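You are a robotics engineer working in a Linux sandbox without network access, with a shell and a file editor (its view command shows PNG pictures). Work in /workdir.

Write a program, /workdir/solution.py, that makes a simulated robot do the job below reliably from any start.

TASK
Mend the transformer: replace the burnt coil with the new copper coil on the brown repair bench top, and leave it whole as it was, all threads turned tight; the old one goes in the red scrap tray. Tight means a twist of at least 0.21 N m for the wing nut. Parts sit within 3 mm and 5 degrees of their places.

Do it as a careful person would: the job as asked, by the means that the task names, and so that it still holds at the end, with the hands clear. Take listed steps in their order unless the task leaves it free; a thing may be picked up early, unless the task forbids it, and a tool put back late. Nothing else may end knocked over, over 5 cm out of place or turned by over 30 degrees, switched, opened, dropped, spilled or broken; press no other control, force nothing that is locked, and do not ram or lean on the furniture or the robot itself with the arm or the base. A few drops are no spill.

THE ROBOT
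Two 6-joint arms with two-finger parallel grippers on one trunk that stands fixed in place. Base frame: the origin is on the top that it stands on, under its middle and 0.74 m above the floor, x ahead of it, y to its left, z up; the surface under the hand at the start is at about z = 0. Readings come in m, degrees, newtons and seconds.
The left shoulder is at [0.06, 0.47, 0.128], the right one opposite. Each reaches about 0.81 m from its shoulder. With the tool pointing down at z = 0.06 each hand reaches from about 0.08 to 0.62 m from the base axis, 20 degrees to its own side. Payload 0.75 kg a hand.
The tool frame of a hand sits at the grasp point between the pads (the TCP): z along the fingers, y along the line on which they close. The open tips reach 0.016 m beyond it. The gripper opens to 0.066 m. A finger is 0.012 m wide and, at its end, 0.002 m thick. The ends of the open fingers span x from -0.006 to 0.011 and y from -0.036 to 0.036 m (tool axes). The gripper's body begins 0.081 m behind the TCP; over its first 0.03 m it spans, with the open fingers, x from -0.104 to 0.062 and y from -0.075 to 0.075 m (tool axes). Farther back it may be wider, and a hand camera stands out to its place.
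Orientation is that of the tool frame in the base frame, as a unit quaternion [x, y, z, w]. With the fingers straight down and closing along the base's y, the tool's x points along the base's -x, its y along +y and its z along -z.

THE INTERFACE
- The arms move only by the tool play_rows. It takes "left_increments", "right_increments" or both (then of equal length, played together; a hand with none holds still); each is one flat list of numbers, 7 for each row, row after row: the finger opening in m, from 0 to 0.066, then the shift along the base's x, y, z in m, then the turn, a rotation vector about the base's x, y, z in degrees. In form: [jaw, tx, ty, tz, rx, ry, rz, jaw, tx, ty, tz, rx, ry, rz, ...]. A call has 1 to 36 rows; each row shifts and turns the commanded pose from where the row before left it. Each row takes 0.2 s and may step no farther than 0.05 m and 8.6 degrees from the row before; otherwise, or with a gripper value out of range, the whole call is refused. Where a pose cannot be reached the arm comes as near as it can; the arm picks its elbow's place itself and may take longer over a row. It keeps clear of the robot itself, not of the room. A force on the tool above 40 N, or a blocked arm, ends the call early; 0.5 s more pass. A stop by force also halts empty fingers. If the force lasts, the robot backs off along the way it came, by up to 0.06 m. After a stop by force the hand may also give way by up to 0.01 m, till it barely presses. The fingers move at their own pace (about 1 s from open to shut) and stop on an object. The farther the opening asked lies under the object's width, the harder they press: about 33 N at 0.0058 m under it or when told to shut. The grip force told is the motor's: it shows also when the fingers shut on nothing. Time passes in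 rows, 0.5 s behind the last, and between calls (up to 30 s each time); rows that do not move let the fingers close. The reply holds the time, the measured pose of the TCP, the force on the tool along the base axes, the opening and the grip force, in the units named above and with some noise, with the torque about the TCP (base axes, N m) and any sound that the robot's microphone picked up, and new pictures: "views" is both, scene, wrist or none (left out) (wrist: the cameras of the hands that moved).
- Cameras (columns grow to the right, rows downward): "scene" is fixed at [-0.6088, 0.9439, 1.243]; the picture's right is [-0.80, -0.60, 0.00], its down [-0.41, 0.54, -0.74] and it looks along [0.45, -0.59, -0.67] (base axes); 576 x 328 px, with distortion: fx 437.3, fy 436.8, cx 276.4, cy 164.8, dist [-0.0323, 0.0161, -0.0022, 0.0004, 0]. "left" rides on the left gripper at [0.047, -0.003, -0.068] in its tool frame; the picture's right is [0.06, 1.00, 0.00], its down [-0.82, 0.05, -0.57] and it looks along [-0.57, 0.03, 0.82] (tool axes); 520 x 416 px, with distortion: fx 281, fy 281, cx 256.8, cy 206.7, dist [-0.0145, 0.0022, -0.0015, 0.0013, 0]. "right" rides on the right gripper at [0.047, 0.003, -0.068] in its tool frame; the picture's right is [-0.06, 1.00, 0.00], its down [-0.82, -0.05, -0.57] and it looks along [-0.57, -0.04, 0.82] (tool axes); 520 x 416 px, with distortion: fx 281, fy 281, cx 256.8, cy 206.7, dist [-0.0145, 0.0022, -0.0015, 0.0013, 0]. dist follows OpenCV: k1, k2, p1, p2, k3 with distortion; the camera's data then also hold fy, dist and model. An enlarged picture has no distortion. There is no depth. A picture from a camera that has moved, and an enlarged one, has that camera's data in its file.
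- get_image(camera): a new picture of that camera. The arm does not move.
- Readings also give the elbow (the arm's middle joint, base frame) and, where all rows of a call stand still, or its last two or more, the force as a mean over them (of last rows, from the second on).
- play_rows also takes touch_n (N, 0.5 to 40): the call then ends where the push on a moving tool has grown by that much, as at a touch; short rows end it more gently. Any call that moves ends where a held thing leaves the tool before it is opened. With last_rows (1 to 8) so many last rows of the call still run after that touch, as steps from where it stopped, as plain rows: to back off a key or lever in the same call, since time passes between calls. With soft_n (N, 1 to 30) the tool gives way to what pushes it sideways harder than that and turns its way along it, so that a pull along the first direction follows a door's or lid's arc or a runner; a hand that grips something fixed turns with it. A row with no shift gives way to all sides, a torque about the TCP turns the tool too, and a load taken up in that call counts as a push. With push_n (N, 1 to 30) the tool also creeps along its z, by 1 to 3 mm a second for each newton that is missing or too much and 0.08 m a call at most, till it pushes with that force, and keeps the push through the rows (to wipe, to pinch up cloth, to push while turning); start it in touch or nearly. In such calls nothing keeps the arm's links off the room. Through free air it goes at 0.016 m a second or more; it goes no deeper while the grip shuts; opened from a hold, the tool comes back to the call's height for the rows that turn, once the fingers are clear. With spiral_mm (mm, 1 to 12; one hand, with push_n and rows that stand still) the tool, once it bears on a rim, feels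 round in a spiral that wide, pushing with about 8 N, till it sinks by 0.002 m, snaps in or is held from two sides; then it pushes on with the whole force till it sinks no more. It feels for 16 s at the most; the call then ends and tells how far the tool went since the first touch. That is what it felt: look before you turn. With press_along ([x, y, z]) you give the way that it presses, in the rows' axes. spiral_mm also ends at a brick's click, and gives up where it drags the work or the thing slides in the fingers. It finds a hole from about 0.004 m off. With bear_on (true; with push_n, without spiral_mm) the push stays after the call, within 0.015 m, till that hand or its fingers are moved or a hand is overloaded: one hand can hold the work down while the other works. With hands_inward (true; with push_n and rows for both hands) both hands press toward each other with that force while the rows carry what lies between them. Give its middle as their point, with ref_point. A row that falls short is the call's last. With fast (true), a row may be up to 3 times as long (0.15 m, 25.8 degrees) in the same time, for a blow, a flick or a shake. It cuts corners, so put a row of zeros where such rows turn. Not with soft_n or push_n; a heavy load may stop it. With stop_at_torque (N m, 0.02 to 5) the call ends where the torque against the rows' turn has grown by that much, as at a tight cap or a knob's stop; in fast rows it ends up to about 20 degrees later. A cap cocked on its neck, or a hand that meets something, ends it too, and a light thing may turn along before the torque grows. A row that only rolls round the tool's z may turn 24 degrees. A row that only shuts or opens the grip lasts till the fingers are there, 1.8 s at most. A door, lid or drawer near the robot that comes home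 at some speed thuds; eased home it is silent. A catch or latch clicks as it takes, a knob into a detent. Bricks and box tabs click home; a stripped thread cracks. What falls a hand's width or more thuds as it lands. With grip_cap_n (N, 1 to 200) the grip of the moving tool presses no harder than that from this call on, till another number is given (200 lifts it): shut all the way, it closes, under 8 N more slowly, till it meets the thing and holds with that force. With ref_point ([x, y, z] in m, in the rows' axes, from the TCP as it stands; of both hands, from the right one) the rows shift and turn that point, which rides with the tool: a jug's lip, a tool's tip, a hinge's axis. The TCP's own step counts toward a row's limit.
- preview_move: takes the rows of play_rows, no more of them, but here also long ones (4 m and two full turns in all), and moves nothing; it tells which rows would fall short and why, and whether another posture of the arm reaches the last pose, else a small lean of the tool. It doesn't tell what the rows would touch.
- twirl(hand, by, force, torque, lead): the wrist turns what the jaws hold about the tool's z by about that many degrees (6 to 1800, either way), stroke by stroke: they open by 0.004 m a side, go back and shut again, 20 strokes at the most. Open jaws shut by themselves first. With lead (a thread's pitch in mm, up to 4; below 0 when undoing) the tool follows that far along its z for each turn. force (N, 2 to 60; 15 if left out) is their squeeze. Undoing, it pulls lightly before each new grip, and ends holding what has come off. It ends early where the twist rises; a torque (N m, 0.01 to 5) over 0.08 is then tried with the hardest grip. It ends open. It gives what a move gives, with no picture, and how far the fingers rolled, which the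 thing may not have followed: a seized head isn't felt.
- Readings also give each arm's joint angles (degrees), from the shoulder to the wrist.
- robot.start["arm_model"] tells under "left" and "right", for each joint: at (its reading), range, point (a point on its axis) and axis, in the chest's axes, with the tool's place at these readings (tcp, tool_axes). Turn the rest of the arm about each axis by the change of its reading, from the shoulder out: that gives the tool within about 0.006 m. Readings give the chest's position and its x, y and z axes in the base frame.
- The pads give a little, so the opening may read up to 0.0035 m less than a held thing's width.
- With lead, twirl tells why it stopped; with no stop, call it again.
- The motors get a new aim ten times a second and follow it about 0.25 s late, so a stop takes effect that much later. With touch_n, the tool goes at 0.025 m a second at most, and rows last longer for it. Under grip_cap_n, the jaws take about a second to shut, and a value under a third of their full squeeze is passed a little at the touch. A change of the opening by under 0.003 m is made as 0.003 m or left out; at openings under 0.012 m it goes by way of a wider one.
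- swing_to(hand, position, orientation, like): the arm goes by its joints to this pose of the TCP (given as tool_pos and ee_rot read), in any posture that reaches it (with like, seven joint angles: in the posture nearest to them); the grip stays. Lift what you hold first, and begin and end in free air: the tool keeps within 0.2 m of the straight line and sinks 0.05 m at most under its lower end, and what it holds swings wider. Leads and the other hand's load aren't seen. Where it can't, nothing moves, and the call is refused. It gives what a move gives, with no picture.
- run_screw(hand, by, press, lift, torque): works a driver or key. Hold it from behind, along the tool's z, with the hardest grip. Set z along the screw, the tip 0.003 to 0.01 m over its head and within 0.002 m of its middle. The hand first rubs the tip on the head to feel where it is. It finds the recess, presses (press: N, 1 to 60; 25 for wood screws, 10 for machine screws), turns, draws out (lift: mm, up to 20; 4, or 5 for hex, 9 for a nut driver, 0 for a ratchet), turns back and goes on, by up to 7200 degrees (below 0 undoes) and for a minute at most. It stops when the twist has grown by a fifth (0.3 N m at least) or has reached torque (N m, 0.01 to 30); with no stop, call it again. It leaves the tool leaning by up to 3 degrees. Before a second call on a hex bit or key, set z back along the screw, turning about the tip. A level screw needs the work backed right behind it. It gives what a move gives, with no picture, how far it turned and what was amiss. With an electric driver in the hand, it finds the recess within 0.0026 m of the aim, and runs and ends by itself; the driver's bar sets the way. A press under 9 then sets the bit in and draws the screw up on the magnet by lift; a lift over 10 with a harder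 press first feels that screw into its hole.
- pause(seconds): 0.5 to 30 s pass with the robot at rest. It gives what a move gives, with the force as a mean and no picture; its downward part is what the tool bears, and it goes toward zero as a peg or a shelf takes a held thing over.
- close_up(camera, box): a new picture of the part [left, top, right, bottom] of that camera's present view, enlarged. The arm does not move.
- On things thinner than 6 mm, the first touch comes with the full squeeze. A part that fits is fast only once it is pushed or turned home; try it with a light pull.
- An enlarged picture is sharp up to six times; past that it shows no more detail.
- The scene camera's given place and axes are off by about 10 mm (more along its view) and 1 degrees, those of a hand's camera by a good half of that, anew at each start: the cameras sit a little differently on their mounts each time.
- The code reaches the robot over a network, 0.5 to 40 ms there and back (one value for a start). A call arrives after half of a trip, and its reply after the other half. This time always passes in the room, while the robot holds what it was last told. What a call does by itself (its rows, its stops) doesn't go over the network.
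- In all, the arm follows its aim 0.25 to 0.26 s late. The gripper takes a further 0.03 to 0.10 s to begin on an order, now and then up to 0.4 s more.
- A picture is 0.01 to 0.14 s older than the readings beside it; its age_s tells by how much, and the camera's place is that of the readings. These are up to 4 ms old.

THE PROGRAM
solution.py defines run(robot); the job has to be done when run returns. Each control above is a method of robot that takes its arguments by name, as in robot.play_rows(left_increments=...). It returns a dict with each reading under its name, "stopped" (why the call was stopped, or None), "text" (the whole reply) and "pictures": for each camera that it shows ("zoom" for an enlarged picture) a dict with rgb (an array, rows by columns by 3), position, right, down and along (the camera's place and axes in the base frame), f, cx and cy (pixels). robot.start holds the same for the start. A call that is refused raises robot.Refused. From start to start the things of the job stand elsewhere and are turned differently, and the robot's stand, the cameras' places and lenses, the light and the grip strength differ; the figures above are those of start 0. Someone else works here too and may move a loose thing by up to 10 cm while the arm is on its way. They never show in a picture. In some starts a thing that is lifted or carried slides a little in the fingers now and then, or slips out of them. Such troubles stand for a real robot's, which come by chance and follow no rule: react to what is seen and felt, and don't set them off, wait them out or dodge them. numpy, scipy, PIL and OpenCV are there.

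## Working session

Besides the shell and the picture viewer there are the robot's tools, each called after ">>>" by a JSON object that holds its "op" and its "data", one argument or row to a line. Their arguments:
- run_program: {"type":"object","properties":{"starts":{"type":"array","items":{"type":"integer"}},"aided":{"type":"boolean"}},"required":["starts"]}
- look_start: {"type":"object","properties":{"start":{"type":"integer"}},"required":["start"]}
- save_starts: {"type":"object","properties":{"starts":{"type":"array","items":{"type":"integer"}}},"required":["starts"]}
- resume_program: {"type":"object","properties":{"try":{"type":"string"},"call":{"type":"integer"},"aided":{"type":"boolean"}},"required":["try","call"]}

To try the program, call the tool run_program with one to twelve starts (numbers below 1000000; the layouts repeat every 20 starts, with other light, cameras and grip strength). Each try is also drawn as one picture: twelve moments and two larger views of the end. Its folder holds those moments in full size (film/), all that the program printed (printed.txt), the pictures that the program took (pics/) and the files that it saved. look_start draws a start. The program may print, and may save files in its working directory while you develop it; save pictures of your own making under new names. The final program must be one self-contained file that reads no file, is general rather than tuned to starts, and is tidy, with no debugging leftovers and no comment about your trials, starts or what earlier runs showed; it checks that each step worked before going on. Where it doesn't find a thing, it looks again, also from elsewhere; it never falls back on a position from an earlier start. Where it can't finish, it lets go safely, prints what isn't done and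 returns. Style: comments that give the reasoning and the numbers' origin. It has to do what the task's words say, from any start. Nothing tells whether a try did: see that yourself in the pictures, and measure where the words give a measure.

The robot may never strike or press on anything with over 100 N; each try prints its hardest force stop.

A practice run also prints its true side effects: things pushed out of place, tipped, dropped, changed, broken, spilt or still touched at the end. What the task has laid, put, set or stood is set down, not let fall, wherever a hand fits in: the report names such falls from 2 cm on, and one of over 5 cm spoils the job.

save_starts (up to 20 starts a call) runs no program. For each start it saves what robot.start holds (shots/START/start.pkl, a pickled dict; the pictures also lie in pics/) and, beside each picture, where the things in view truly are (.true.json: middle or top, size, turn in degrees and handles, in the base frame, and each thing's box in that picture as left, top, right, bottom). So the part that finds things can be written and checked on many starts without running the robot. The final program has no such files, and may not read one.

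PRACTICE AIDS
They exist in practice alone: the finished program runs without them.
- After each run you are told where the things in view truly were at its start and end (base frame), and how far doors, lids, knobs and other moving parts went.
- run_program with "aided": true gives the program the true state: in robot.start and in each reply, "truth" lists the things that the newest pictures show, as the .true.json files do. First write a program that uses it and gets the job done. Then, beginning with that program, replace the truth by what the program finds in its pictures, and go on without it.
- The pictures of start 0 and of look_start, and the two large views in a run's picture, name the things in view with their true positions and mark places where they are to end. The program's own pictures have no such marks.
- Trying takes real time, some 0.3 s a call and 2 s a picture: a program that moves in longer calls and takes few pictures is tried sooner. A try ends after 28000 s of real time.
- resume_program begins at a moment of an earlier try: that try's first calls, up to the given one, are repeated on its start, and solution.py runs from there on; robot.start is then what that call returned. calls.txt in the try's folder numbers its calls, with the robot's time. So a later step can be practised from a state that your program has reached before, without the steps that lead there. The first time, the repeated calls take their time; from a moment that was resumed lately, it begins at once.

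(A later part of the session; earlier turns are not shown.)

View /tmp/m1.png

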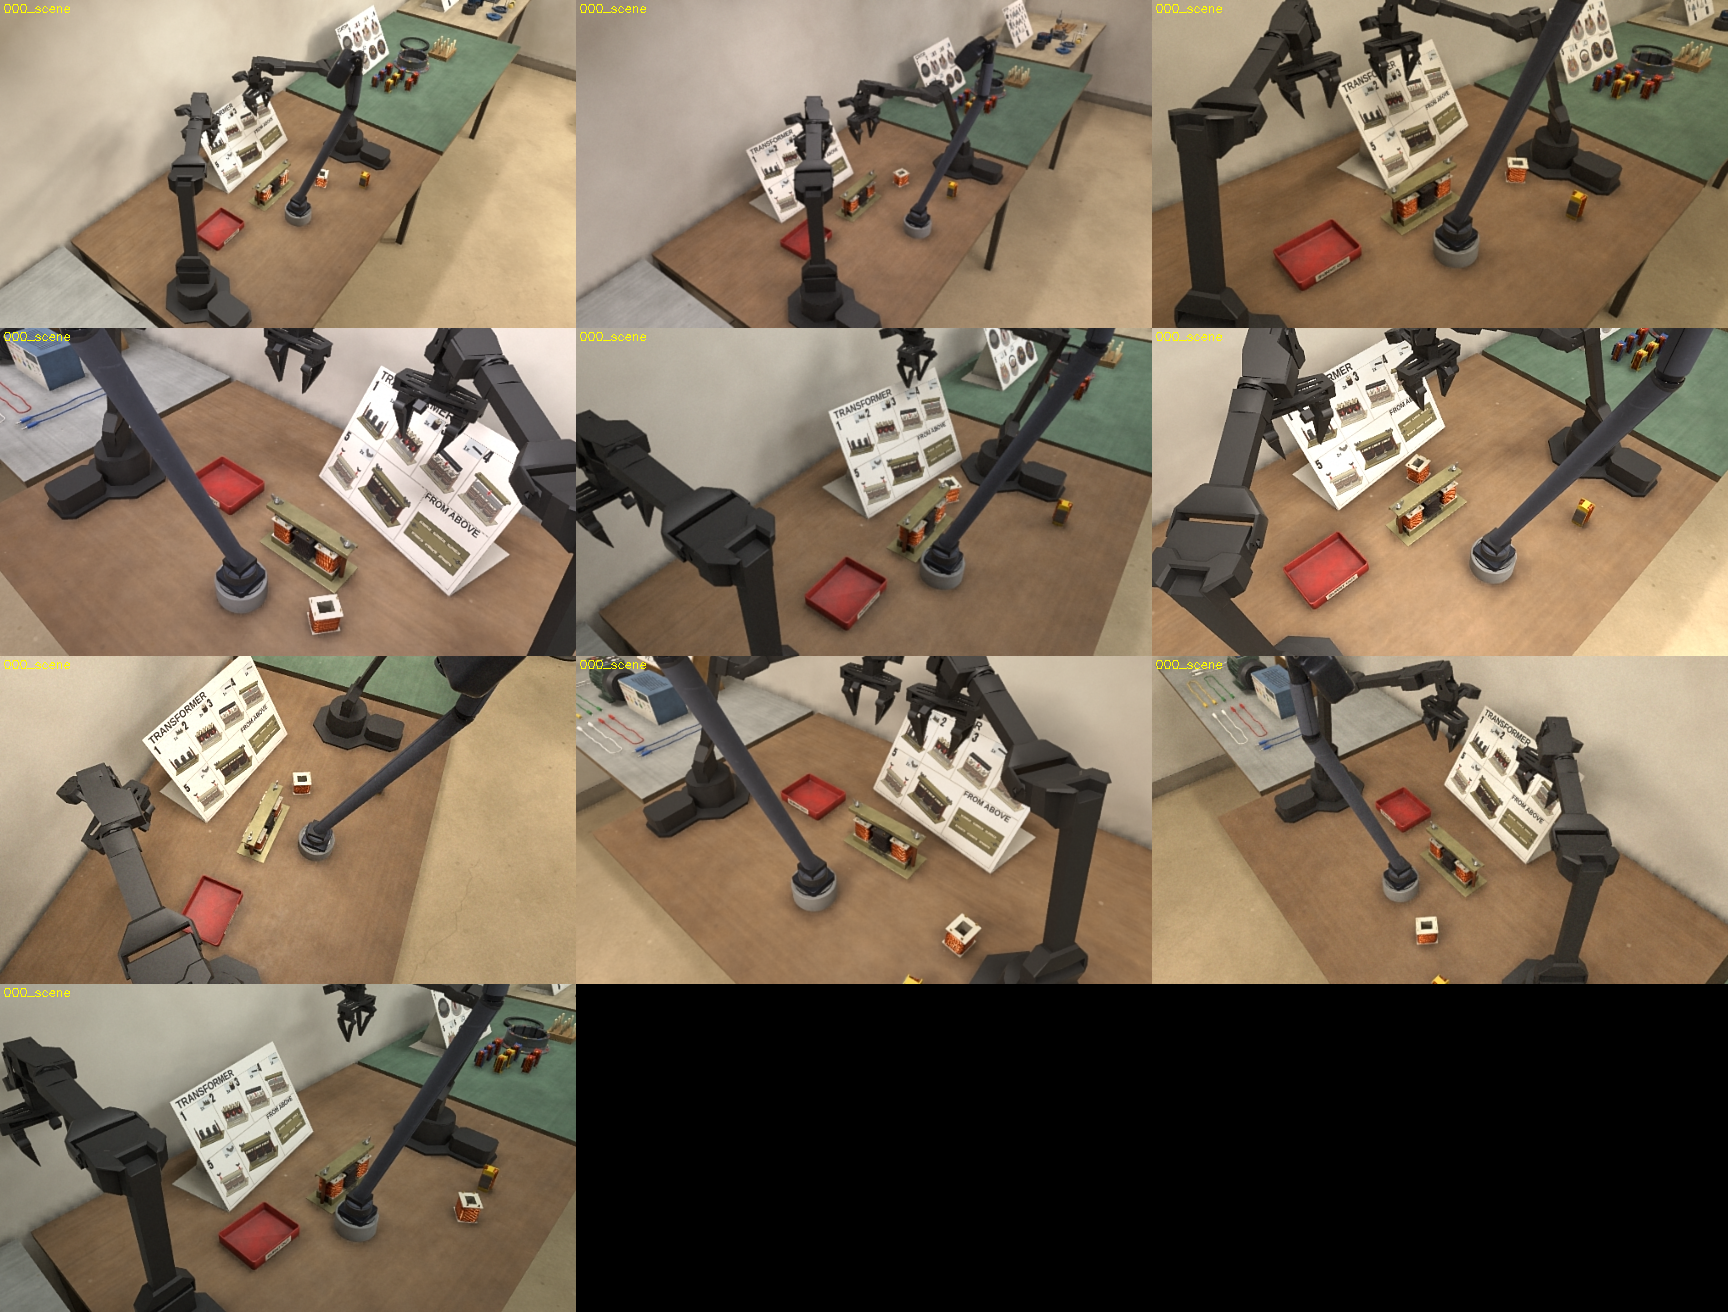

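View /tmp/m2.png

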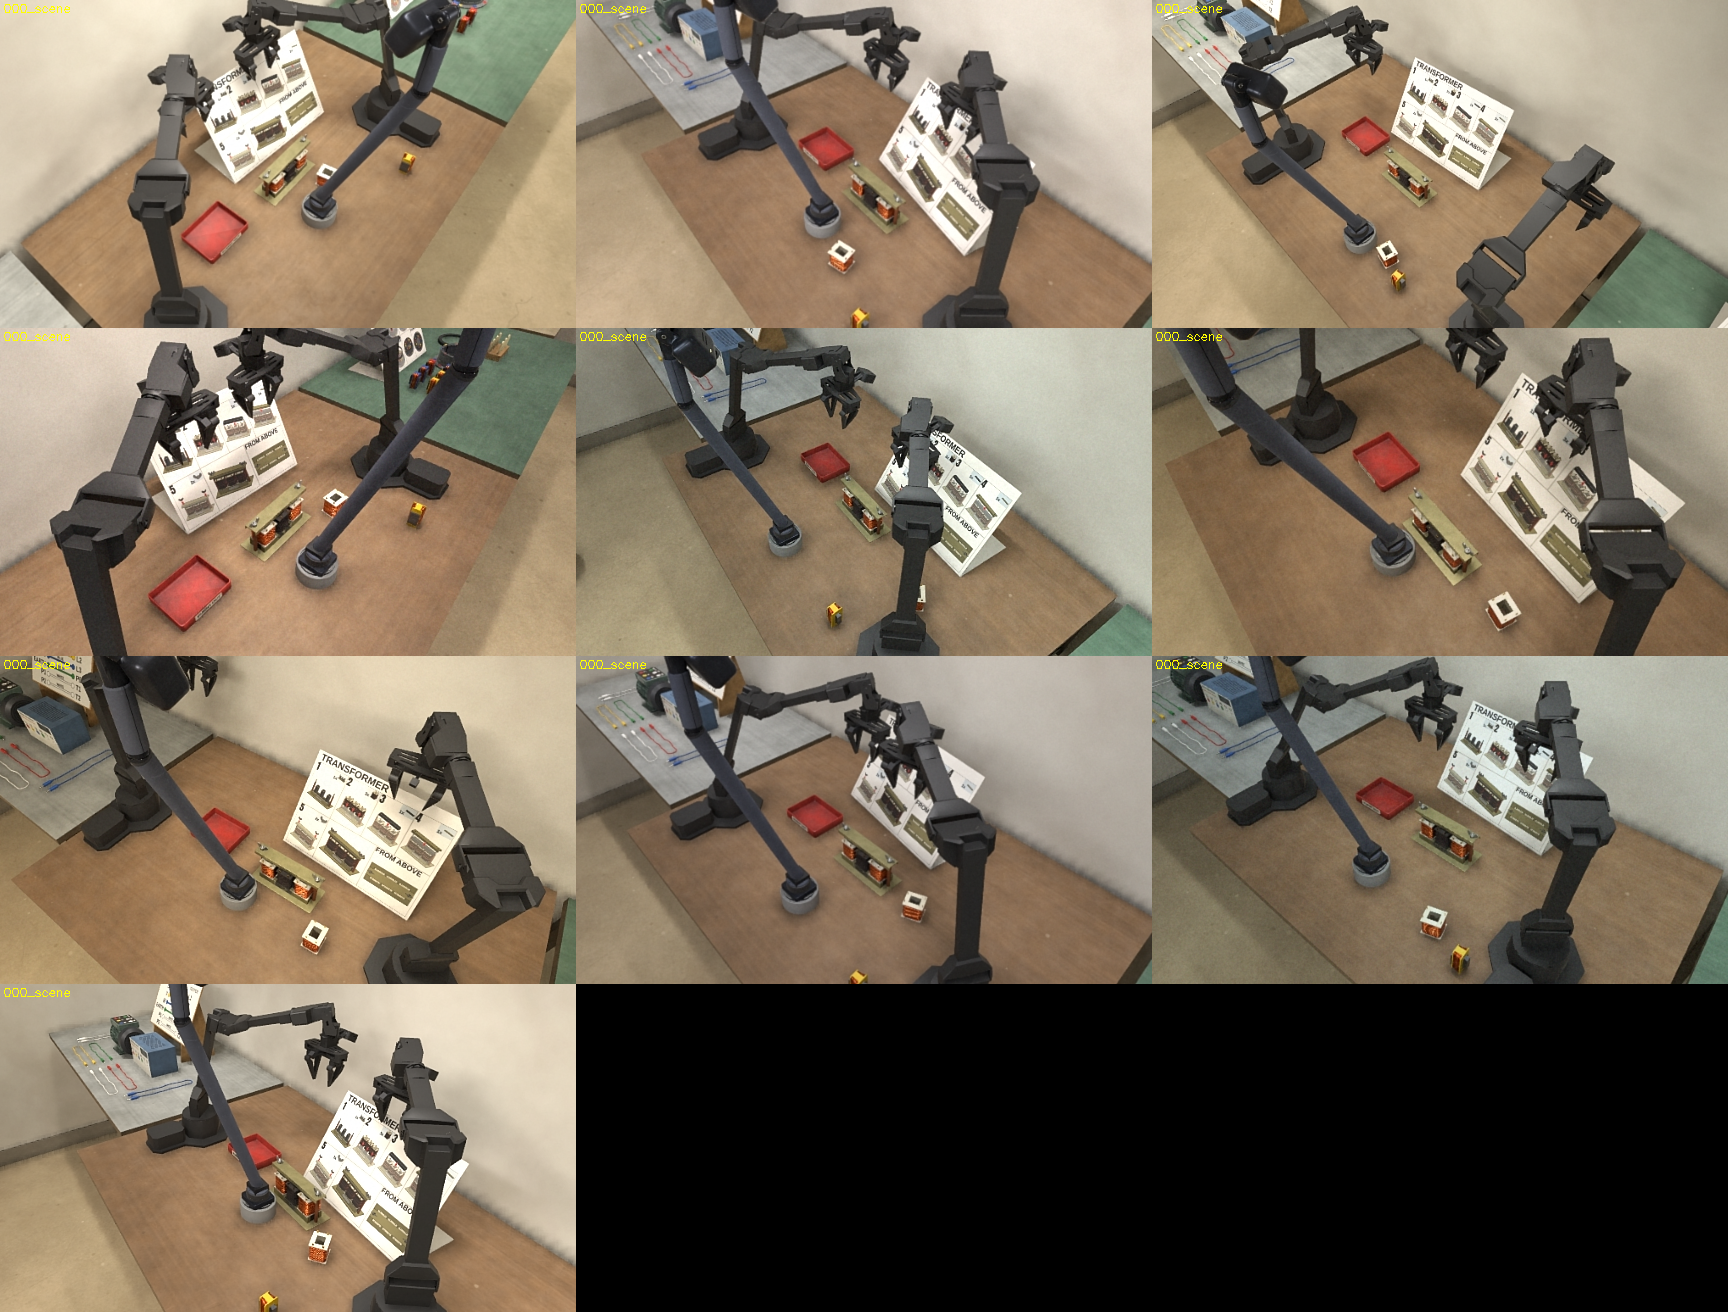

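```bash
cd /workdir && grep -n "placed" runs/017_start3/printed.txt runs/017_start17/printed.txt; cat dev/a2.py
```

```text
runs/017_start3/printed.txt:6:[23 46] placed 7
runs/017_start3/printed.txt:10:[33 63] placed 3
runs/017_start3/printed.txt:14:[42 79] placed 2
runs/017_start3/printed.txt:18:[50 93] placed 1
runs/017_start3/printed.txt:24:[91 157] placed -1
runs/017_start3/printed.txt:41:    T=over(c,a,nut,-np.pi/2); n=a.place(T,tol=0.7*MM,tol_turn=1*DEG); note(c,'placed',n)
runs/017_start17/printed.txt:6:[22 44] placed 6
runs/017_start17/printed.txt:14:[42 84] placed 5
runs/017_start17/printed.txt:17:[76 130] placed -1
runs/017_start17/printed.txt:33:    T=over(c,a,nut,-np.pi/2); n=a.place(T,tol=0.7*MM,tol_turn=1*DEG); note(c,'placed',n)
import sys,pickle
exec(open('/workdir/dev/p1_motion.py').read())
np.set_printoptions(precision=2,suppress=True,linewidth=220)
log=pickle.load(open(sys.argv[1]+'/log.pkl','rb'))
side=sys.argv[4] if len(sys.argv)>4 else 'right'
class R: start=log[0][2]
class C: robot=R
a=Arm(C,side)
print(np.degrees(a.limits).tolist())
cmd=a.T
for i,(n,kw,r) in enumerate(log):
    if i==0 or side+'_tool_pos' not in r: continue
    q0=a.q.copy()
    a.read(r)
    if n=='swing_to' and kw['hand']==side: cmd=pose(kw['position'],Rot.from_quat(kw['orientation']).as_matrix())
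    for row in np.array(kw.get(side+'_increments',[])).reshape(-1,7):
        cmd=moved(cmd,np.r_[row[1:4],np.radians(row[4:])])
    if int(sys.argv[2])<=i<int(sys.argv[3]):
        qc=a.ik(cmd,a.q); J=a.chain(a.q)[1]
        tau=J.T@np.r_[a.force,a.torque]
        print(i,n[:5],'qc',qc/DEG,'dq',(a.q-q0)/DEG,'lead',(qc-a.q)/DEG,'tau',tau)
```

```bash
cd /workdir && python3 dev/a2.py runs/017_start3 57 75; python3 dev/a2.py runs/017_start17 43 60; sed -n 18,26p runs/017_start3/printed.txt;  sed -n 12,19p runs/017_start17/printed.txt
```

```text
[[-175.0, 175.0], [-104.0, 70.0], [2.0, 178.0], [-175.0, 175.0], [-105.00000000000001, 126.0], [-175.0, 175.0]]
57 play_ qc [ 75.04   3.31 105.61  -2.16  71.02 -91.58] dq [  -1.      0.71   -1.07    1.4     1.67 -179.4 ] lead [ 0.42 -1.14  1.14 -0.83 -2.36 -0.68] tau [-0.83  3.36  3.86 -0.38  0.4   0.02]
58 play_ qc [ 75.02   3.27 105.66  -2.06  71.01  88.38] dq [  0.8   -0.57   0.76  -1.41  -1.51 179.2 ] lead [-0.39 -0.61  0.43  0.67 -0.86  0.08] tau [-0.2   0.1  -3.42 -0.16 -2.16  0.01]
61 play_ qc [ 74.69   3.14 105.8   -1.49  70.76  93.09] dq [-0.06 -1.39  0.32  0.44 -0.17  5.9 ] lead [-0.66  0.65  0.25  0.8  -0.94 -1.11] tau [ 0.03  1.27  2.78  0.16  1.11 -0.  ]
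62 play_ qc [ 74.96   3.4  105.45  -1.99  71.32  93.52] dq [ 0.26  1.1  -0.13 -0.7   0.42  0.39] lead [-0.66 -0.19  0.04  1.   -0.8  -1.07] tau [-0.03  1.51  2.36  0.11  0.59 -0.01]
63 play_ qc [ 74.68   3.59 105.25  -1.46  71.61  93.09] dq [-0.32  0.16 -0.14  0.8   0.07 -0.43] lead [-0.61 -0.16 -0.01  0.73 -0.58 -1.08] tau [ 0.01  1.34  0.7   0.02 -0.52 -0.02]
64 play_ qc [ 74.91   3.44 105.6   -1.9   71.21  93.44] dq [ 0.28  0.01  0.33 -0.57 -0.1   0.32] lead [-0.66 -0.31  0.    0.87 -0.89 -1.05] tau [-0.16  1.23  0.56  0.04 -0.18  0.  ]
65 play_ qc [ 74.69   3.43 105.51  -1.47  71.35  93.09] dq [-0.12 -0.04 -0.04  0.3  -0.01 -0.16] lead [-0.76 -0.29 -0.05  1.   -0.73 -1.24] tau [-0.04  1.4   0.55 -0.09 -0.53 -0.  ]
66 play_ qc [ 75.07   3.5  105.48  -2.17  71.44  93.68] dq [ 0.31 -0.01 -0.02 -0.45  0.04  0.43] lead [-0.69 -0.21 -0.06  0.74 -0.68 -1.09] tau [-0.45  1.11  0.17 -0.26 -0.72 -0.03]
67 play_ qc [ 74.7    3.52 105.46  -1.48  71.44  93.11] dq [-0.35  0.01 -0.18  0.68  0.16 -0.59] lead [-0.71 -0.2   0.09  0.76 -0.84 -1.07] tau [ 0.38  1.55  1.23  0.3  -0.28  0.04]
68 play_ qc [ 74.95   3.44 105.72  -1.94  71.19  93.49] dq [ 0.11 -0.04  0.17 -0.51 -0.08  0.28] lead [-0.57 -0.24  0.18  0.81 -1.02 -0.97] tau [-0.01  0.84 -1.13  0.   -0.94 -0.04]
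69 play_ qc [ 75.26   3.57 105.54  -2.45  71.5   93.96] dq [ 0.49 -0.   -0.04 -0.5   0.04  0.68] lead [-0.75 -0.11  0.05  0.8  -0.74 -1.17] tau [-0.32  1.55  1.44 -0.12 -0.1  -0.03]
70 play_ qc [ 74.67   3.6  105.51  -1.48  71.52  93.12] dq [-0.67  0.21 -0.07  0.9   0.03 -0.97] lead [-0.67 -0.29  0.09  0.87 -0.76 -1.04] tau [-0.28  1.32  1.09 -0.03 -0.23  0.02]
71 play_ qc [ 75.04   3.61 105.46  -2.14  71.66  93.68] dq [ 0.18  0.01 -0.03 -0.56 -0.01 -0.  ] lead [-0.48 -0.28  0.07  0.77 -0.6  -0.49] tau [-0.21  0.89  0.23 -0.14 -0.57 -0.05]
72 play_ qc [ 74.89   3.65 105.42  -1.88  71.7   93.92] dq [ 0.01 -0.05  0.01  0.14  0.11  0.84] lead [-0.63 -0.19  0.03  0.89 -0.68 -1.09] tau [ 0.12  0.67 -0.85  0.09 -1.12  0.01]
73 play_ qc [ 75.23   3.68 105.42  -2.48  71.72  93.93] dq [ 0.38  0.   -0.   -0.5   0.2  -0.08] lead [-0.67 -0.16  0.02  0.79 -0.85 -1.  ] tau [-0.03  0.77  0.21  0.02 -0.23 -0.02]
74 play_ qc [ 74.69   3.59 105.58  -1.52  71.42  93.12] dq [-0.5  -0.05  0.17  0.87 -0.4  -0.73] lead [-0.71 -0.2   0.02  0.88 -0.75 -1.08] tau [ 0.21  0.98 -0.29  0.22 -0.8  -0.01]
[[-175.0, 175.0], [-104.0, 70.0], [2.0, 178.0], [-175.0, 175.0], [-105.00000000000001, 126.0], [-175.0, 175.0]]
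43 play_ qc [ 65.97   5.66 102.79   2.24  71.44 -87.33] dq [  -0.59    0.71   -1.19    1.28    1.61 -184.4 ] lead [ 0.33 -0.81  0.69 -0.84 -1.9  -0.45] tau [ 0.56  3.67  3.14  0.25 -0.25  0.07]
44 play_ qc [ 65.95   5.64 102.81   2.34  71.43  92.62] dq [  0.38  -0.38   0.56  -1.28  -1.07 179.16] lead [-0.07 -0.45  0.15  0.54 -0.85  0.34] tau [-0.35  0.05 -3.42 -0.06 -2.05 -0.03]
47 play_ qc [ 65.82   5.89 102.59   2.52  71.71  93.55] dq [ 0.   -0.08  0.13  0.02 -0.09  1.72] lead [-0.2  -0.11 -0.2   0.7  -0.48 -0.45] tau [ 0.1   0.6  -0.56  0.01 -0.96 -0.05]
48 play_ qc [ 65.82   5.82 102.73   2.51  71.57  93.54] dq [ 0.01 -0.05  0.13 -0.    0.04  0.01] lead [-0.21 -0.13 -0.18  0.7  -0.66 -0.46] tau [-0.05  1.77  1.09 -0.07 -0.44 -0.02]
49 play_ qc [ 65.84   5.92 102.58   2.48  71.83  93.57] dq [ 0.04  0.19 -0.08  0.21  0.4   0.04] lead [-0.23 -0.23 -0.25  0.45 -0.8  -0.48] tau [0.19 1.8  1.72 0.06 0.02 0.02]
50 play_ qc [ 65.87   5.94 102.53   2.4   71.95  93.63] dq [ 0.02 -0.04 -0.03 -0.04 -0.01 -0.03] lead [-0.23 -0.17 -0.26  0.41 -0.67 -0.38] tau [ 0.25  1.09 -0.31  0.24 -0.75  0.04]
51 play_ qc [ 65.89   5.97 102.51   2.36  72.    93.67] dq [ 0.04  0.   -0.01 -0.19 -0.23  0.1 ] lead [-0.24 -0.15 -0.28  0.56 -0.4  -0.44] tau [-0.09  0.87 -0.43 -0.01 -1.04  0.02]
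52 play_ qc [ 65.91   5.99 102.5    2.29  72.01  93.73] dq [ 0.03 -0.02 -0.01 -0.18  0.22 -0.01] lead [-0.24 -0.11 -0.27  0.67 -0.6  -0.37] tau [ 0.28  0.92 -0.22  0.21 -0.94 -0.01]
53 play_ qc [ 65.94   6.01 102.49   2.23  72.03  93.82] dq [-0.    0.03 -0.02  0.12 -0.02  0.03] lead [-0.22 -0.12 -0.26  0.49 -0.57 -0.31] tau [-0.09  1.23 -0.02 -0.02 -0.95 -0.02]
54 play_ qc [ 65.94   6.02 102.48   2.23  72.05  93.77] dq [ 0.04  0.04 -0.05 -0.21  0.35  0.1 ] lead [-0.25 -0.15 -0.23  0.7  -0.89 -0.46] tau [-0.05  1.46  0.82 -0.01 -0.31 -0.02]
55 play_ qc [ 65.97   6.04 102.45   2.15  72.12  93.84] dq [-0.03  0.   -0.04  0.15  0.07 -0.03] lead [-0.19 -0.13 -0.22  0.48 -0.9  -0.36] tau [ 0.53  1.74  1.65  0.25 -0.08  0.04]
56 play_ qc [ 65.96   6.08 102.42   2.2   72.18  93.8 ] dq [ 0.03 -0.   -0.    0.03 -0.21  0.01] lead [-0.24 -0.09 -0.25  0.49 -0.63 -0.41] tau [ 0.06  1.37  1.14  0.03 -0.23  0.03]
57 play_ qc [ 65.99   5.99 102.65   2.13  71.86  93.86] dq [-0.02 -0.02  0.   -0.01  0.01 -0.01] lead [-0.19 -0.16 -0.03  0.44 -0.96 -0.35] tau [-0.13  0.17 -2.09  0.02 -1.22  0.01]
58 play_ qc [ 65.99   5.96 102.72   2.16  71.83  93.83] dq [ 0.08 -0.04  0.45 -0.02 -0.52 -0.02] lead [-0.28 -0.15 -0.39  0.48 -0.47 -0.36] tau [-0.3   1.24 -0.42 -0.1  -1.09 -0.01]
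59 play_ qc [ 66.04   5.76 102.88   2.02  71.54  93.93] dq [ 0.13 -1.54  0.01 -0.36  0.    0.12] lead [-0.35  1.18 -0.25  0.69 -0.76 -0.38] tau [-0.42 -0.1   0.36 -0.18  0.34 -0.01]
[50 93] placed 1
[52 98]     0.0316 -0.06 [ -0.4  -2.5 -19.4] [-0.27  0.18  0.96] [ 0.36  0.95  0.81 -0.42 -0.74  0.55] None None
[54 103]     0.0316 -0.06 [-0.6 -5.8 -9.8] [-0.19  0.16  1.43] [ 0.63  0.93  1.4  -0.57 -0.82  0.35] None None
[56 108]     0.0316 -0.05 [ -0.9  -6.  -10.8] [-0.19  0.65  2.04] [-0.48  0.72  1.29 -0.59 -0.8   0.54] None None
[58 114]     0.0313 -0.01 [  0.9  -5.1 -10.6] [ 0.61 -0.05  1.94] [ 1.03  1.42  1.49 -0.58 -0.8   0.58] None None
[60 114] fit 0.77 0.59 [ 0.25  0.03  0.1  -0.03 -0.   -0.  ] nut [ 85.86  -0.45 104.75] 68.86791335537069
[91 157] placed -1
[93 162]     0.0316 -0.04 [ -0.3  -4.1 -10.2] [-0.48  0.42  2.11] [-0.35  0.79 -0.01 -1.15 -0.98  0.24] None None
[95 167]     0.0316 -0.08 [  0.   -3.  -11.9] [0.21 0.03 0.99] [ 0.02 -0.4   0.18 -1.35 -0.95  0.14] None None
[34 75]     0.0316 -0.11 [-1.7 -0.4 -9.5] [-1.21  0.29  2.23] [ 0.36 -0.31  2.25  0.19 -0.29  0.53] None None
[36 75] fit 0.74 0.55 [-0.24 -0.06  0.29  0.06  0.14 -0.09] nut [ 85.88  -0.45 102.81] 63.07830245349454
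[42 84] placed 5
[44 90]     0.0316 -0.1 [ -2.3  -0.9 -11.3] [-0.51  0.04  2.04] [ 1.73  0.14  1.39 -0.65 -0.36  0.58] None None
[46 90] fit 0.77 0.54 [ 0.2   0.1  -0.12  0.1   0.08  0.09] nut [ 85.87  -0.43 103.25] -113.6677163111453
[76 130] placed -1
[78 135]     0.0316 -0.08 [-1.3 -0.1 -9. ] [-1.03  0.27  1.89] [-0.19 -1.24  0.01 -1.61 -0.33  0.55] None None
[80 141]     0.0316 -0.1 [ -1.4  -0.2 -10.1] [-0.63 -0.09  0.62] [-0.2  -1.42  0.51 -1.48 -0.47  0.29] None None
```

```bash
cd /workdir && python3 dev/a2.py runs/017_start3 1 62 | sed -e 's/tau.*//' -e 's/qc.*dq/dq/' ; cat runs/017_start3/calls.txt | sed -n 24,27p | cut -c1-600
```

```text
[[-175.0, 175.0], [-104.0, 70.0], [2.0, 178.0], [-175.0, 175.0], [-105.00000000000001, 126.0], [-175.0, 175.0]]
1 play_ dq [-0.    0.   -0.04 -0.09  0.14 -0.01] lead [ 0.   -0.    0.04  0.09 -0.14  0.01] 
2 play_ dq [ 0.02  0.01 -0.12  0.    0.03  0.01] lead [-0.02 -0.02  0.16  0.08 -0.17 -0.  ] 
3 play_ dq [ 2.13 -1.29 -7.58 -0.11  7.72  2.09] lead [ 0.08  0.11 -0.31  0.13  0.1   0.12] 
4 play_ dq [ 12.08 -31.68  37.35   1.19  -6.03 -57.39] lead [ 0.56 -0.14  0.54 -0.99 -0.52  0.2 ] 
5 play_ dq [  5.75  10.66   9.81  -0.06 -20.09   1.71] lead [ 0.17 -0.04 -0.14 -0.93 -0.43  0.28] 
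9 play_ dq [ 4.87 11.14 -6.67 -3.8  -4.46 83.19] lead [-0.33 -0.2   0.23  0.69 -0.14 -0.45] 
11 play_ dq [  -0.93    0.94   -0.59    1.82    2.06 -161.72] lead [ 0.42 -1.19  0.86 -0.89 -2.17  0.69] 
13 play_ dq [  0.94  -0.5    4.35  -1.42  -6.06 154.93] lead [-0.55  0.05 -0.41  0.49 -0.11 -0.67] 
16 play_ dq [-0.1   1.61  3.59  0.16 -5.09 -0.02] lead [-0.37  0.21 -0.48  0.27 -0.09 -0.55] 
17 play_ dq [ 0.19 -0.01  0.07 -0.3  -0.08  0.24] lead [-0.42  0.14 -0.42  0.3  -0.17 -0.55] 
18 play_ dq [-0.16  0.07 -0.07 -0.18  0.04 -0.15] lead [-0.2   0.24 -0.31  0.3  -0.33 -0.26] 
19 play_ dq [ 0.14  0.64 -0.03 -0.22 -0.39  0.22] lead [-0.26 -0.17 -0.32  0.41  0.08 -0.36] 
20 play_ dq [ 0.2  -0.04  0.04 -0.22  0.44  0.29] lead [-0.37 -0.07 -0.37  0.49 -0.27 -0.48] 
21 play_ dq [-0.66  0.03 -0.02  1.12 -0.34 -1.07] lead [-0.3  -0.09 -0.33  0.37 -0.06 -0.31] 
22 play_ dq [ 0.01  0.22 -0.02 -0.35  0.33  0.49] lead [-0.23 -0.24 -0.32  0.57 -0.34 -0.67] 
23 play_ dq [ 0.14  0.01  0.02  0.09 -0.32 -0.27] lead [-0.36 -0.24 -0.35  0.46 -0.03 -0.43] 
24 play_ dq [  -0.78    0.91   -1.33    1.19    1.88 -164.69] lead [ 0.45 -1.15  0.88 -0.83 -1.84 -0.33] 
25 play_ dq [  0.95  -0.64   1.12  -1.54  -1.68 179.85] lead [-0.52 -0.55 -0.19  0.81 -0.16 -0.23] 
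26 play_ dq [  -0.96    0.81   -1.23    1.54    1.87 -179.2 ] lead [ 0.45 -1.35  0.93 -0.83 -1.93 -0.48] 
27 play_ dq [  1.04  -0.79   1.08  -1.42  -1.74 179.81] lead [-0.61 -0.59 -0.11  0.69 -0.2  -0.33] 
30 play_ dq [-0.32 -1.12  0.01  0.39  0.12  2.19] lead [-0.55  0.58 -0.2   0.74 -0.23 -0.93] 
31 play_ dq [ 0.11  0.75  0.02 -0.55  0.27 -0.07] lead [-0.35 -0.06 -0.36  0.74 -0.26 -0.36] 
32 play_ dq [ 0.34  0.27 -0.02 -0.13 -0.05  0.61] lead [-0.61 -0.31 -0.33  0.66 -0.27 -0.79] 
33 play_ dq [-0.42 -0.02 -0.07  0.4   0.02 -0.52] lead [-0.63 -0.26 -0.27  0.99 -0.33 -0.91] 
34 play_ dq [  -0.99    0.8    -1.16    1.88    1.61 -183.28] lead [ 0.37 -1.06  0.78 -0.99 -1.84 -0.24] 
35 play_ dq [  0.77  -0.55   0.83  -1.57  -1.42 180.18] lead [-0.41 -0.55 -0.    0.68 -0.43 -0.47] 
36 play_ dq [  -0.64    0.66   -0.98    1.4     1.61 -179.99] lead [ 0.24 -1.2   0.88 -0.81 -1.94 -0.26] 
37 play_ dq [  0.76  -0.53   0.6   -1.47  -1.3  180.16] lead [-0.54 -0.71  0.32  0.75 -0.65 -0.47] 
40 play_ dq [ 0.05 -1.51  0.36 -0.03 -0.2   2.11] lead [-0.63  0.62  0.18  0.83 -0.75 -0.93] 
41 play_ dq [ 0.34  1.31 -0.18 -0.59  0.58  0.56] lead [-0.63 -0.44  0.03  0.83 -0.79 -0.97] 
42 play_ dq [-0.36 -0.03  0.08  0.56 -0.27 -0.46] lead [-0.6  -0.3  -0.12  0.85 -0.58 -1.01] 
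43 play_ dq [  -0.87    0.76   -1.13    1.59    1.55 -182.58] lead [ 0.29 -1.06  0.9  -0.83 -2.03 -0.56] 
44 play_ dq [  0.68  -0.61   1.    -1.38  -1.56 179.79] lead [-0.41 -0.49 -0.05  0.64 -0.48 -0.4 ] 
45 play_ dq [  -0.7     0.54   -0.89    1.42    1.34 -179.32] lead [ 0.3  -1.03  0.73 -0.87 -1.72 -0.6 ] 
46 play_ dq [  0.84  -0.41   0.65  -1.44  -1.33 179.54] lead [-0.56 -0.66  0.12  0.67 -0.39 -0.19] 
49 play_ dq [ 0.17 -1.59  0.63 -0.22 -0.5   3.11] lead [-0.71  0.55 -0.04  0.9  -0.55 -1.18] 
50 play_ dq [ 0.09  0.95  0.   -0.45  0.13 -0.1 ] lead [-0.48 -0.26 -0.21  0.74 -0.4  -0.55] 
51 play_ dq [  -0.85    0.86   -1.24    1.69    1.74 -182.43] lead [ 0.39 -1.11  0.91 -1.04 -2.03 -0.3 ] 
52 play_ dq [  0.78  -0.7    0.86  -1.49  -1.49 179.58] lead [-0.41 -0.46  0.1   0.55 -0.55  0.07] 
53 play_ dq [  -0.65    0.64   -0.99    1.23    1.68 -178.89] lead [ 0.26 -1.09  0.98 -0.77 -2.13 -0.53] 
54 play_ dq [  0.68  -0.62   0.74  -1.35  -1.33 179.61] lead [-0.43 -0.51  0.28  0.68 -0.81 -0.19] 
55 play_ dq [  -0.72    0.68   -1.04    1.47    1.64 -179.81] lead [ 0.3  -1.18  1.22 -0.89 -2.34 -0.49] 
56 play_ dq [  0.88  -0.78   1.08  -1.46  -1.56 179.61] lead [-0.59 -0.44  0.18  0.67 -0.79 -0.15] 
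57 play_ dq [  -1.      0.71   -1.07    1.4     1.67 -179.4 ] lead [ 0.42 -1.14  1.14 -0.83 -2.36 -0.68] 
58 play_ dq [  0.8   -0.57   0.76  -1.41  -1.51 179.2 ] lead [-0.39 -0.61  0.43  0.67 -0.86  0.08] 
61 play_ dq [-0.06 -1.39  0.32  0.44 -0.17  5.9 ] lead [-0.66  0.65  0.25  0.8  -0.94 -1.11] 
24 49.0 s play_rows
25 51.5 s play_rows
26 54.0 s play_rows
27 56.6 s play_rows
```

```bash
cd /workdir && for r in 012_start3 014_start3 015_start3 016_start3 016_start13; do echo $r; grep -c swing runs/$r/calls.txt; done; python3 dev/a2.py runs/016_start3 1 40 | sed -e 's/tau.*//' | cut -c1-200; python3 - <<'E'
import pickle,numpy as np
for s in range(0,20,2):
    st=pickle.load(open(f'/workdir/shots/{s}/start.pkl','rb'))
    print(s,st['left_ee_rot'],st['right_ee_rot'],st['left_tool_pos'],st['right_tool_pos'])
E
```

```text
012_start3
9
014_start3
1
015_start3
62
016_start3
3
016_start13
3
[[-175.0, 175.0], [-104.0, 70.0], [2.0, 178.0], [-175.0, 175.0], [-105.00000000000001, 126.0], [-175.0, 175.0]]
1 play_ qc [ 54.12   8.75  63.8    0.03 107.14  53.97] dq [ 3.45 -2.78 -2.7   0.02  4.71  3.63] lead [-0.08 -0.35 -0.12  0.02  0.25 -0.25] 
2 swing qc [ 89.97 -16.24 114.48  -0.    81.81  -0.07] dq [ 35.4  -23.8   50.37  -0.01 -24.75 -54.34] lead [ 0.37 -1.54  0.19  0.01 -0.34  0.04] 
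3 play_ qc [ 89.11 -15.32 114.44   0.89  81.25  -1.52] dq [-0.4  -0.04  0.47  0.99 -0.82 -1.2 ] lead [-0.09 -0.58 -0.32 -0.09 -0.08 -0.21] 
4 play_ qc [ 89.11 -14.51 117.58   0.9   77.29  -1.59] dq [-0.16  0.55  3.58 -0.14 -4.1  -0.2 ] lead [ 0.08 -0.31 -0.76  0.07  0.08 -0.08] 
5 play_ qc [ 89.04 -14.55 117.63   1.    77.22  -1.69] dq [-0.07  0.12 -0.05  0.13 -0.11 -0.19] lead [ 0.07 -0.47 -0.66  0.04  0.11  0.02] 
6 play_ qc [ 88.99 -14.52 117.53   1.12  77.15  -1.78] dq [-0.04  0.19 -0.28  0.03  0.01  0.02] lead [ 0.06 -0.63 -0.47  0.12  0.02 -0.09] 
7 play_ qc [ 88.97 -14.51 117.53   1.22  77.16  -1.88] dq [ 0.13  0.06 -0.06  0.18  0.01 -0.34] lead [-0.09 -0.68 -0.41  0.05  0.02  0.15] 
8 play_ qc [ 89.05 -14.47 117.5    1.04  77.22  -1.64] dq [ 0.02  0.02 -0.04 -0.03  0.11  0.2 ] lead [-0.03 -0.67 -0.41 -0.1  -0.03  0.2 ] 
9 play_ qc [ 89.06 -14.46 117.47   0.94  77.26  -1.55] dq [ 0.06 -0.1   0.05 -0.23 -0.02  0.63] lead [-0.07 -0.55 -0.49  0.03  0.03 -0.35] 
10 play_ qc [ 89.1  -13.47 117.51   0.91  77.25  -1.27] dq [ 0.01  1.13 -0.02 -0.04 -0.08  0.01] lead [-0.05 -0.7  -0.43  0.04  0.09 -0.07] 
11 play_ qc [ 90.26 -16.45 115.37   0.03  79.77  -0.37] dq [ 1.54 -3.45 -1.7  -0.86  2.47  1.32] lead [-0.43 -0.23 -0.87  0.02  0.14 -0.49] 
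12 play_ qc [ 90.26 -15.64 118.53   0.03  75.8   -0.37] dq [-0.52  1.12  2.52 -0.01 -3.56 -0.41] lead [ 0.09 -0.54 -0.23  0.04 -0.26 -0.08] 
13 play_ qc [ 90.14 -15.54 118.3    0.2   76.08  -0.54] dq [-0.11  0.29 -0.11  0.21  0.12 -0.62] lead [ 0.08 -0.73 -0.34 -0.01 -0.1   0.37] 
14 play_ qc [ 90.06 -15.46 118.23   0.35  76.25  -0.53] dq [-0.07  0.01 -0.05  0.17  0.12  0.17] lead [ 0.08 -0.67 -0.37 -0.02 -0.06  0.21] 
15 play_ qc [ 90.01 -15.46 118.19   0.44  76.27  -0.61] dq [-0.   -0.01 -0.03  0.    0.01  0.  ] lead [ 0.03 -0.65 -0.37  0.07 -0.05  0.13] 
16 play_ qc [ 90.01 -15.39 118.18   0.49  76.35  -0.61] dq [-0.07  0.16  0.03  0.26  0.3  -0.05] lead [ 0.1  -0.74 -0.42 -0.15 -0.26  0.17] 
17 play_ qc [ 89.97 -15.44 118.2    0.52  76.23  -0.64] dq [-0.02 -0.2  -0.02 -0.27 -0.3   0.08] lead [ 0.07 -0.6  -0.39  0.15 -0.09  0.07] 
18 play_ qc [ 90.11 -15.5  118.19   0.4   76.21  -0.51] dq [-0.   -0.01 -0.07  0.03  0.01 -0.  ] lead [ 0.21 -0.65 -0.32  0.   -0.12  0.2 ] 
19 play_ qc [ 90.15 -15.41 118.25   0.42  76.21  -0.54] dq [ 0.37  0.09  0.29 -0.01  0.06  0.2 ] lead [-0.11 -0.65 -0.55  0.04 -0.17 -0.04] 
20 play_ qc [ 90.31 -15.54 118.36   0.09  75.93  -0.24] dq [ 0.08 -0.14  0.01 -0.41 -0.52  0.41] lead [-0.04 -0.65 -0.44  0.11  0.07 -0.15] 
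21 play_ qc [ 90.36 -15.55 118.37   0.04  75.98  -0.22] dq [ 0.02  0.   -0.02  0.09  0.09 -0.22] lead [-0.   -0.65 -0.41 -0.03  0.03  0.09] 
22 play_ qc [ 90.38 -15.54 118.35  -0.05  76.05  -0.16] dq [ 0.    0.02 -0.04  0.    0.11  0.  ] lead [ 0.01 -0.67 -0.39 -0.12 -0.02  0.15] 
23 play_ qc [ 90.38 -15.53 118.33  -0.12  76.1   -0.1 ] dq [-0.3   0.01 -0.05 -0.02  0.03 -0.24] lead [ 0.31 -0.67 -0.37 -0.17  0.01  0.45] 
24 play_ qc [ 90.18 -15.53 118.3    0.23  76.18  -0.31] dq [ 0.09 -0.05  0.    0.19  0.1   0.02] lead [ 0.02 -0.61 -0.4  -0.02 -0.02  0.23] 
25 play_ qc [ 90.24 -14.5  118.3    0.17  76.18  -0.3 ] dq [-0.    1.15 -0.11 -0.06  0.24  0.  ] lead [ 0.08 -0.74 -0.29 -0.02 -0.25  0.23] 
26 play_ qc [ 90.5  -17.02 116.41  -0.04  78.99   0.9 ] dq [ 0.53 -2.85 -1.83 -0.4   2.65  1.59] lead [-0.19 -0.4  -0.36  0.18 -0.1  -0.16] 
27 play_ qc [ 90.5  -16.17 119.55  -0.04  75.     0.9 ] dq [ 0.06  1.23  3.2   0.24 -4.04 -0.05] lead [-0.24 -0.79 -0.42 -0.06 -0.04 -0.11] 
28 play_ qc [ 90.51 -16.13 119.57  -0.05  75.02   0.91] dq [-0.12 -0.3   0.02 -0.01 -0.01 -0.11] lead [-0.12 -0.45 -0.42 -0.06 -0.    0.01] 
29 play_ qc [ 90.64 -16.13 119.59  -0.32  74.95   1.06] dq [ 0.08  0.51 -0.02 -0.41 -0.17  0.01] lead [-0.07 -0.96 -0.38  0.08  0.1   0.15] 
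30 play_ qc [ 90.69 -16.25 119.57  -0.42  75.02   1.21] dq [ 0.1  -0.36 -0.04 -0.02  0.23  0.16] lead [-0.12 -0.71 -0.36  0.   -0.06  0.14] 
31 play_ qc [ 90.76 -16.19 119.55  -0.51  75.08   1.34] dq [ 0.02  0.16 -0.01 -0.27  0.02  0.62] lead [-0.08 -0.82 -0.37  0.18 -0.02 -0.36] 
32 play_ qc [ 90.77 -16.22 119.54  -0.48  75.09   1.19] dq [-0.   -0.22 -0.04  0.3  -0.04 -0.62] lead [-0.06 -0.63 -0.34 -0.09  0.03  0.11] 
33 play_ qc [ 90.66 -16.19 119.51  -0.38  75.13   1.1 ] dq [-0.02 -0.01  0.02  0.03  0.22  0.15] lead [-0.14 -0.59 -0.39 -0.02 -0.15 -0.13] 
34 play_ qc [ 90.6  -16.08 119.53  -0.36  75.04   1.01] dq [-0.15  0.28 -0.01 -0.03 -0.34 -0.12] lead [-0.06 -0.76 -0.36  0.03  0.1  -0.1 ] 
35 play_ qc [ 90.57 -16.13 119.52  -0.29  75.11   0.93] dq [-0.14 -0.19 -0.04  0.17  0.34 -0.41] lead [ 0.06 -0.62 -0.33 -0.07 -0.17  0.23] 
36 play_ qc [ 90.48 -16.09 119.49  -0.11  75.11   0.83] dq [-0.11  0.33 -0.03  0.11 -0.23  0.14] lead [ 0.07 -0.91 -0.33 -0.01  0.06  0.  ] 
37 play_ qc [ 90.41 -16.17 119.48   0.03  75.19   0.67] dq [-0.15 -0.31  0.05  0.22  0.12 -0.33] lead [ 0.15 -0.68 -0.39 -0.08  0.02  0.17] 
38 play_ qc [ 90.31 -16.14 119.51   0.22  75.17   0.52] dq [ 0.01  0.   -0.04  0.17 -0.09  0.02] lead [ 0.04 -0.65 -0.33 -0.06  0.09 -0.  ] 
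39 play_ qc [ 90.31 -16.1  119.48   0.23  75.21   0.47] dq [ 0.02 -0.02  0.03  0.03 -0.02 -0.21] lead [ 0.03 -0.59 -0.38 -0.08  0.15  0.16] 
0 [0.0, 1.0, 0.004, -0.003] [-0.001, 1.0, -0.005, -0.003] [0.3256, 0.1398, 0.2694] [0.3127, -0.1664, 0.2698]
2 [0.0, 1.0, 0.005, -0.004] [-0.001, 1.0, -0.005, -0.003] [0.3359, 0.1143, 0.2687] [0.3365, -0.1113, 0.268]
4 [0.0, 1.0, 0.001, -0.005] [-0.001, 1.0, -0.001, -0.004] [0.3966, 0.4697, 0.266] [0.3242, -0.3703, 0.2703]
6 [0.001, 1.0, 0.003, -0.004] [-0.001, 1.0, -0.001, -0.004] [0.3301, 0.2578, 0.2699] [0.3002, -0.4702, 0.3263]
8 [0.0, 1.0, 0.004, -0.003] [-0.001, 1.0, -0.005, -0.004] [0.2569, 0.1354, 0.3093] [0.319, -0.1538, 0.2691]
10 [0.0, 1.0, 0.005, -0.003] [-0.001, 1.0, -0.004, -0.003] [0.3267, 0.1384, 0.269] [0.3273, -0.136, 0.2689]
12 [0.0, 1.0, 0.003, -0.004] [0.0, 1.0, 0.0, -0.004] [0.3608, 0.3799, 0.2704] [0.3004, -0.4698, 0.3259]
14 [0.0, 1.0, 0.005, -0.003] [-0.001, 1.0, -0.005, -0.004] [0.2685, 0.1096, 0.2901] [0.3189, -0.1551, 0.269]
16 [0.0, 1.0, 0.001, -0.004] [-0.002, 1.0, -0.003, -0.002] [0.3969, 0.4699, 0.2911] [0.3051, -0.2863, 0.2948]
18 [-0.001, 1.0, 0.007, -0.004] [0.0, 1.0, -0.003, -0.003] [0.2875, 0.0428, 0.2677] [0.3131, -0.278, 0.3037]
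```

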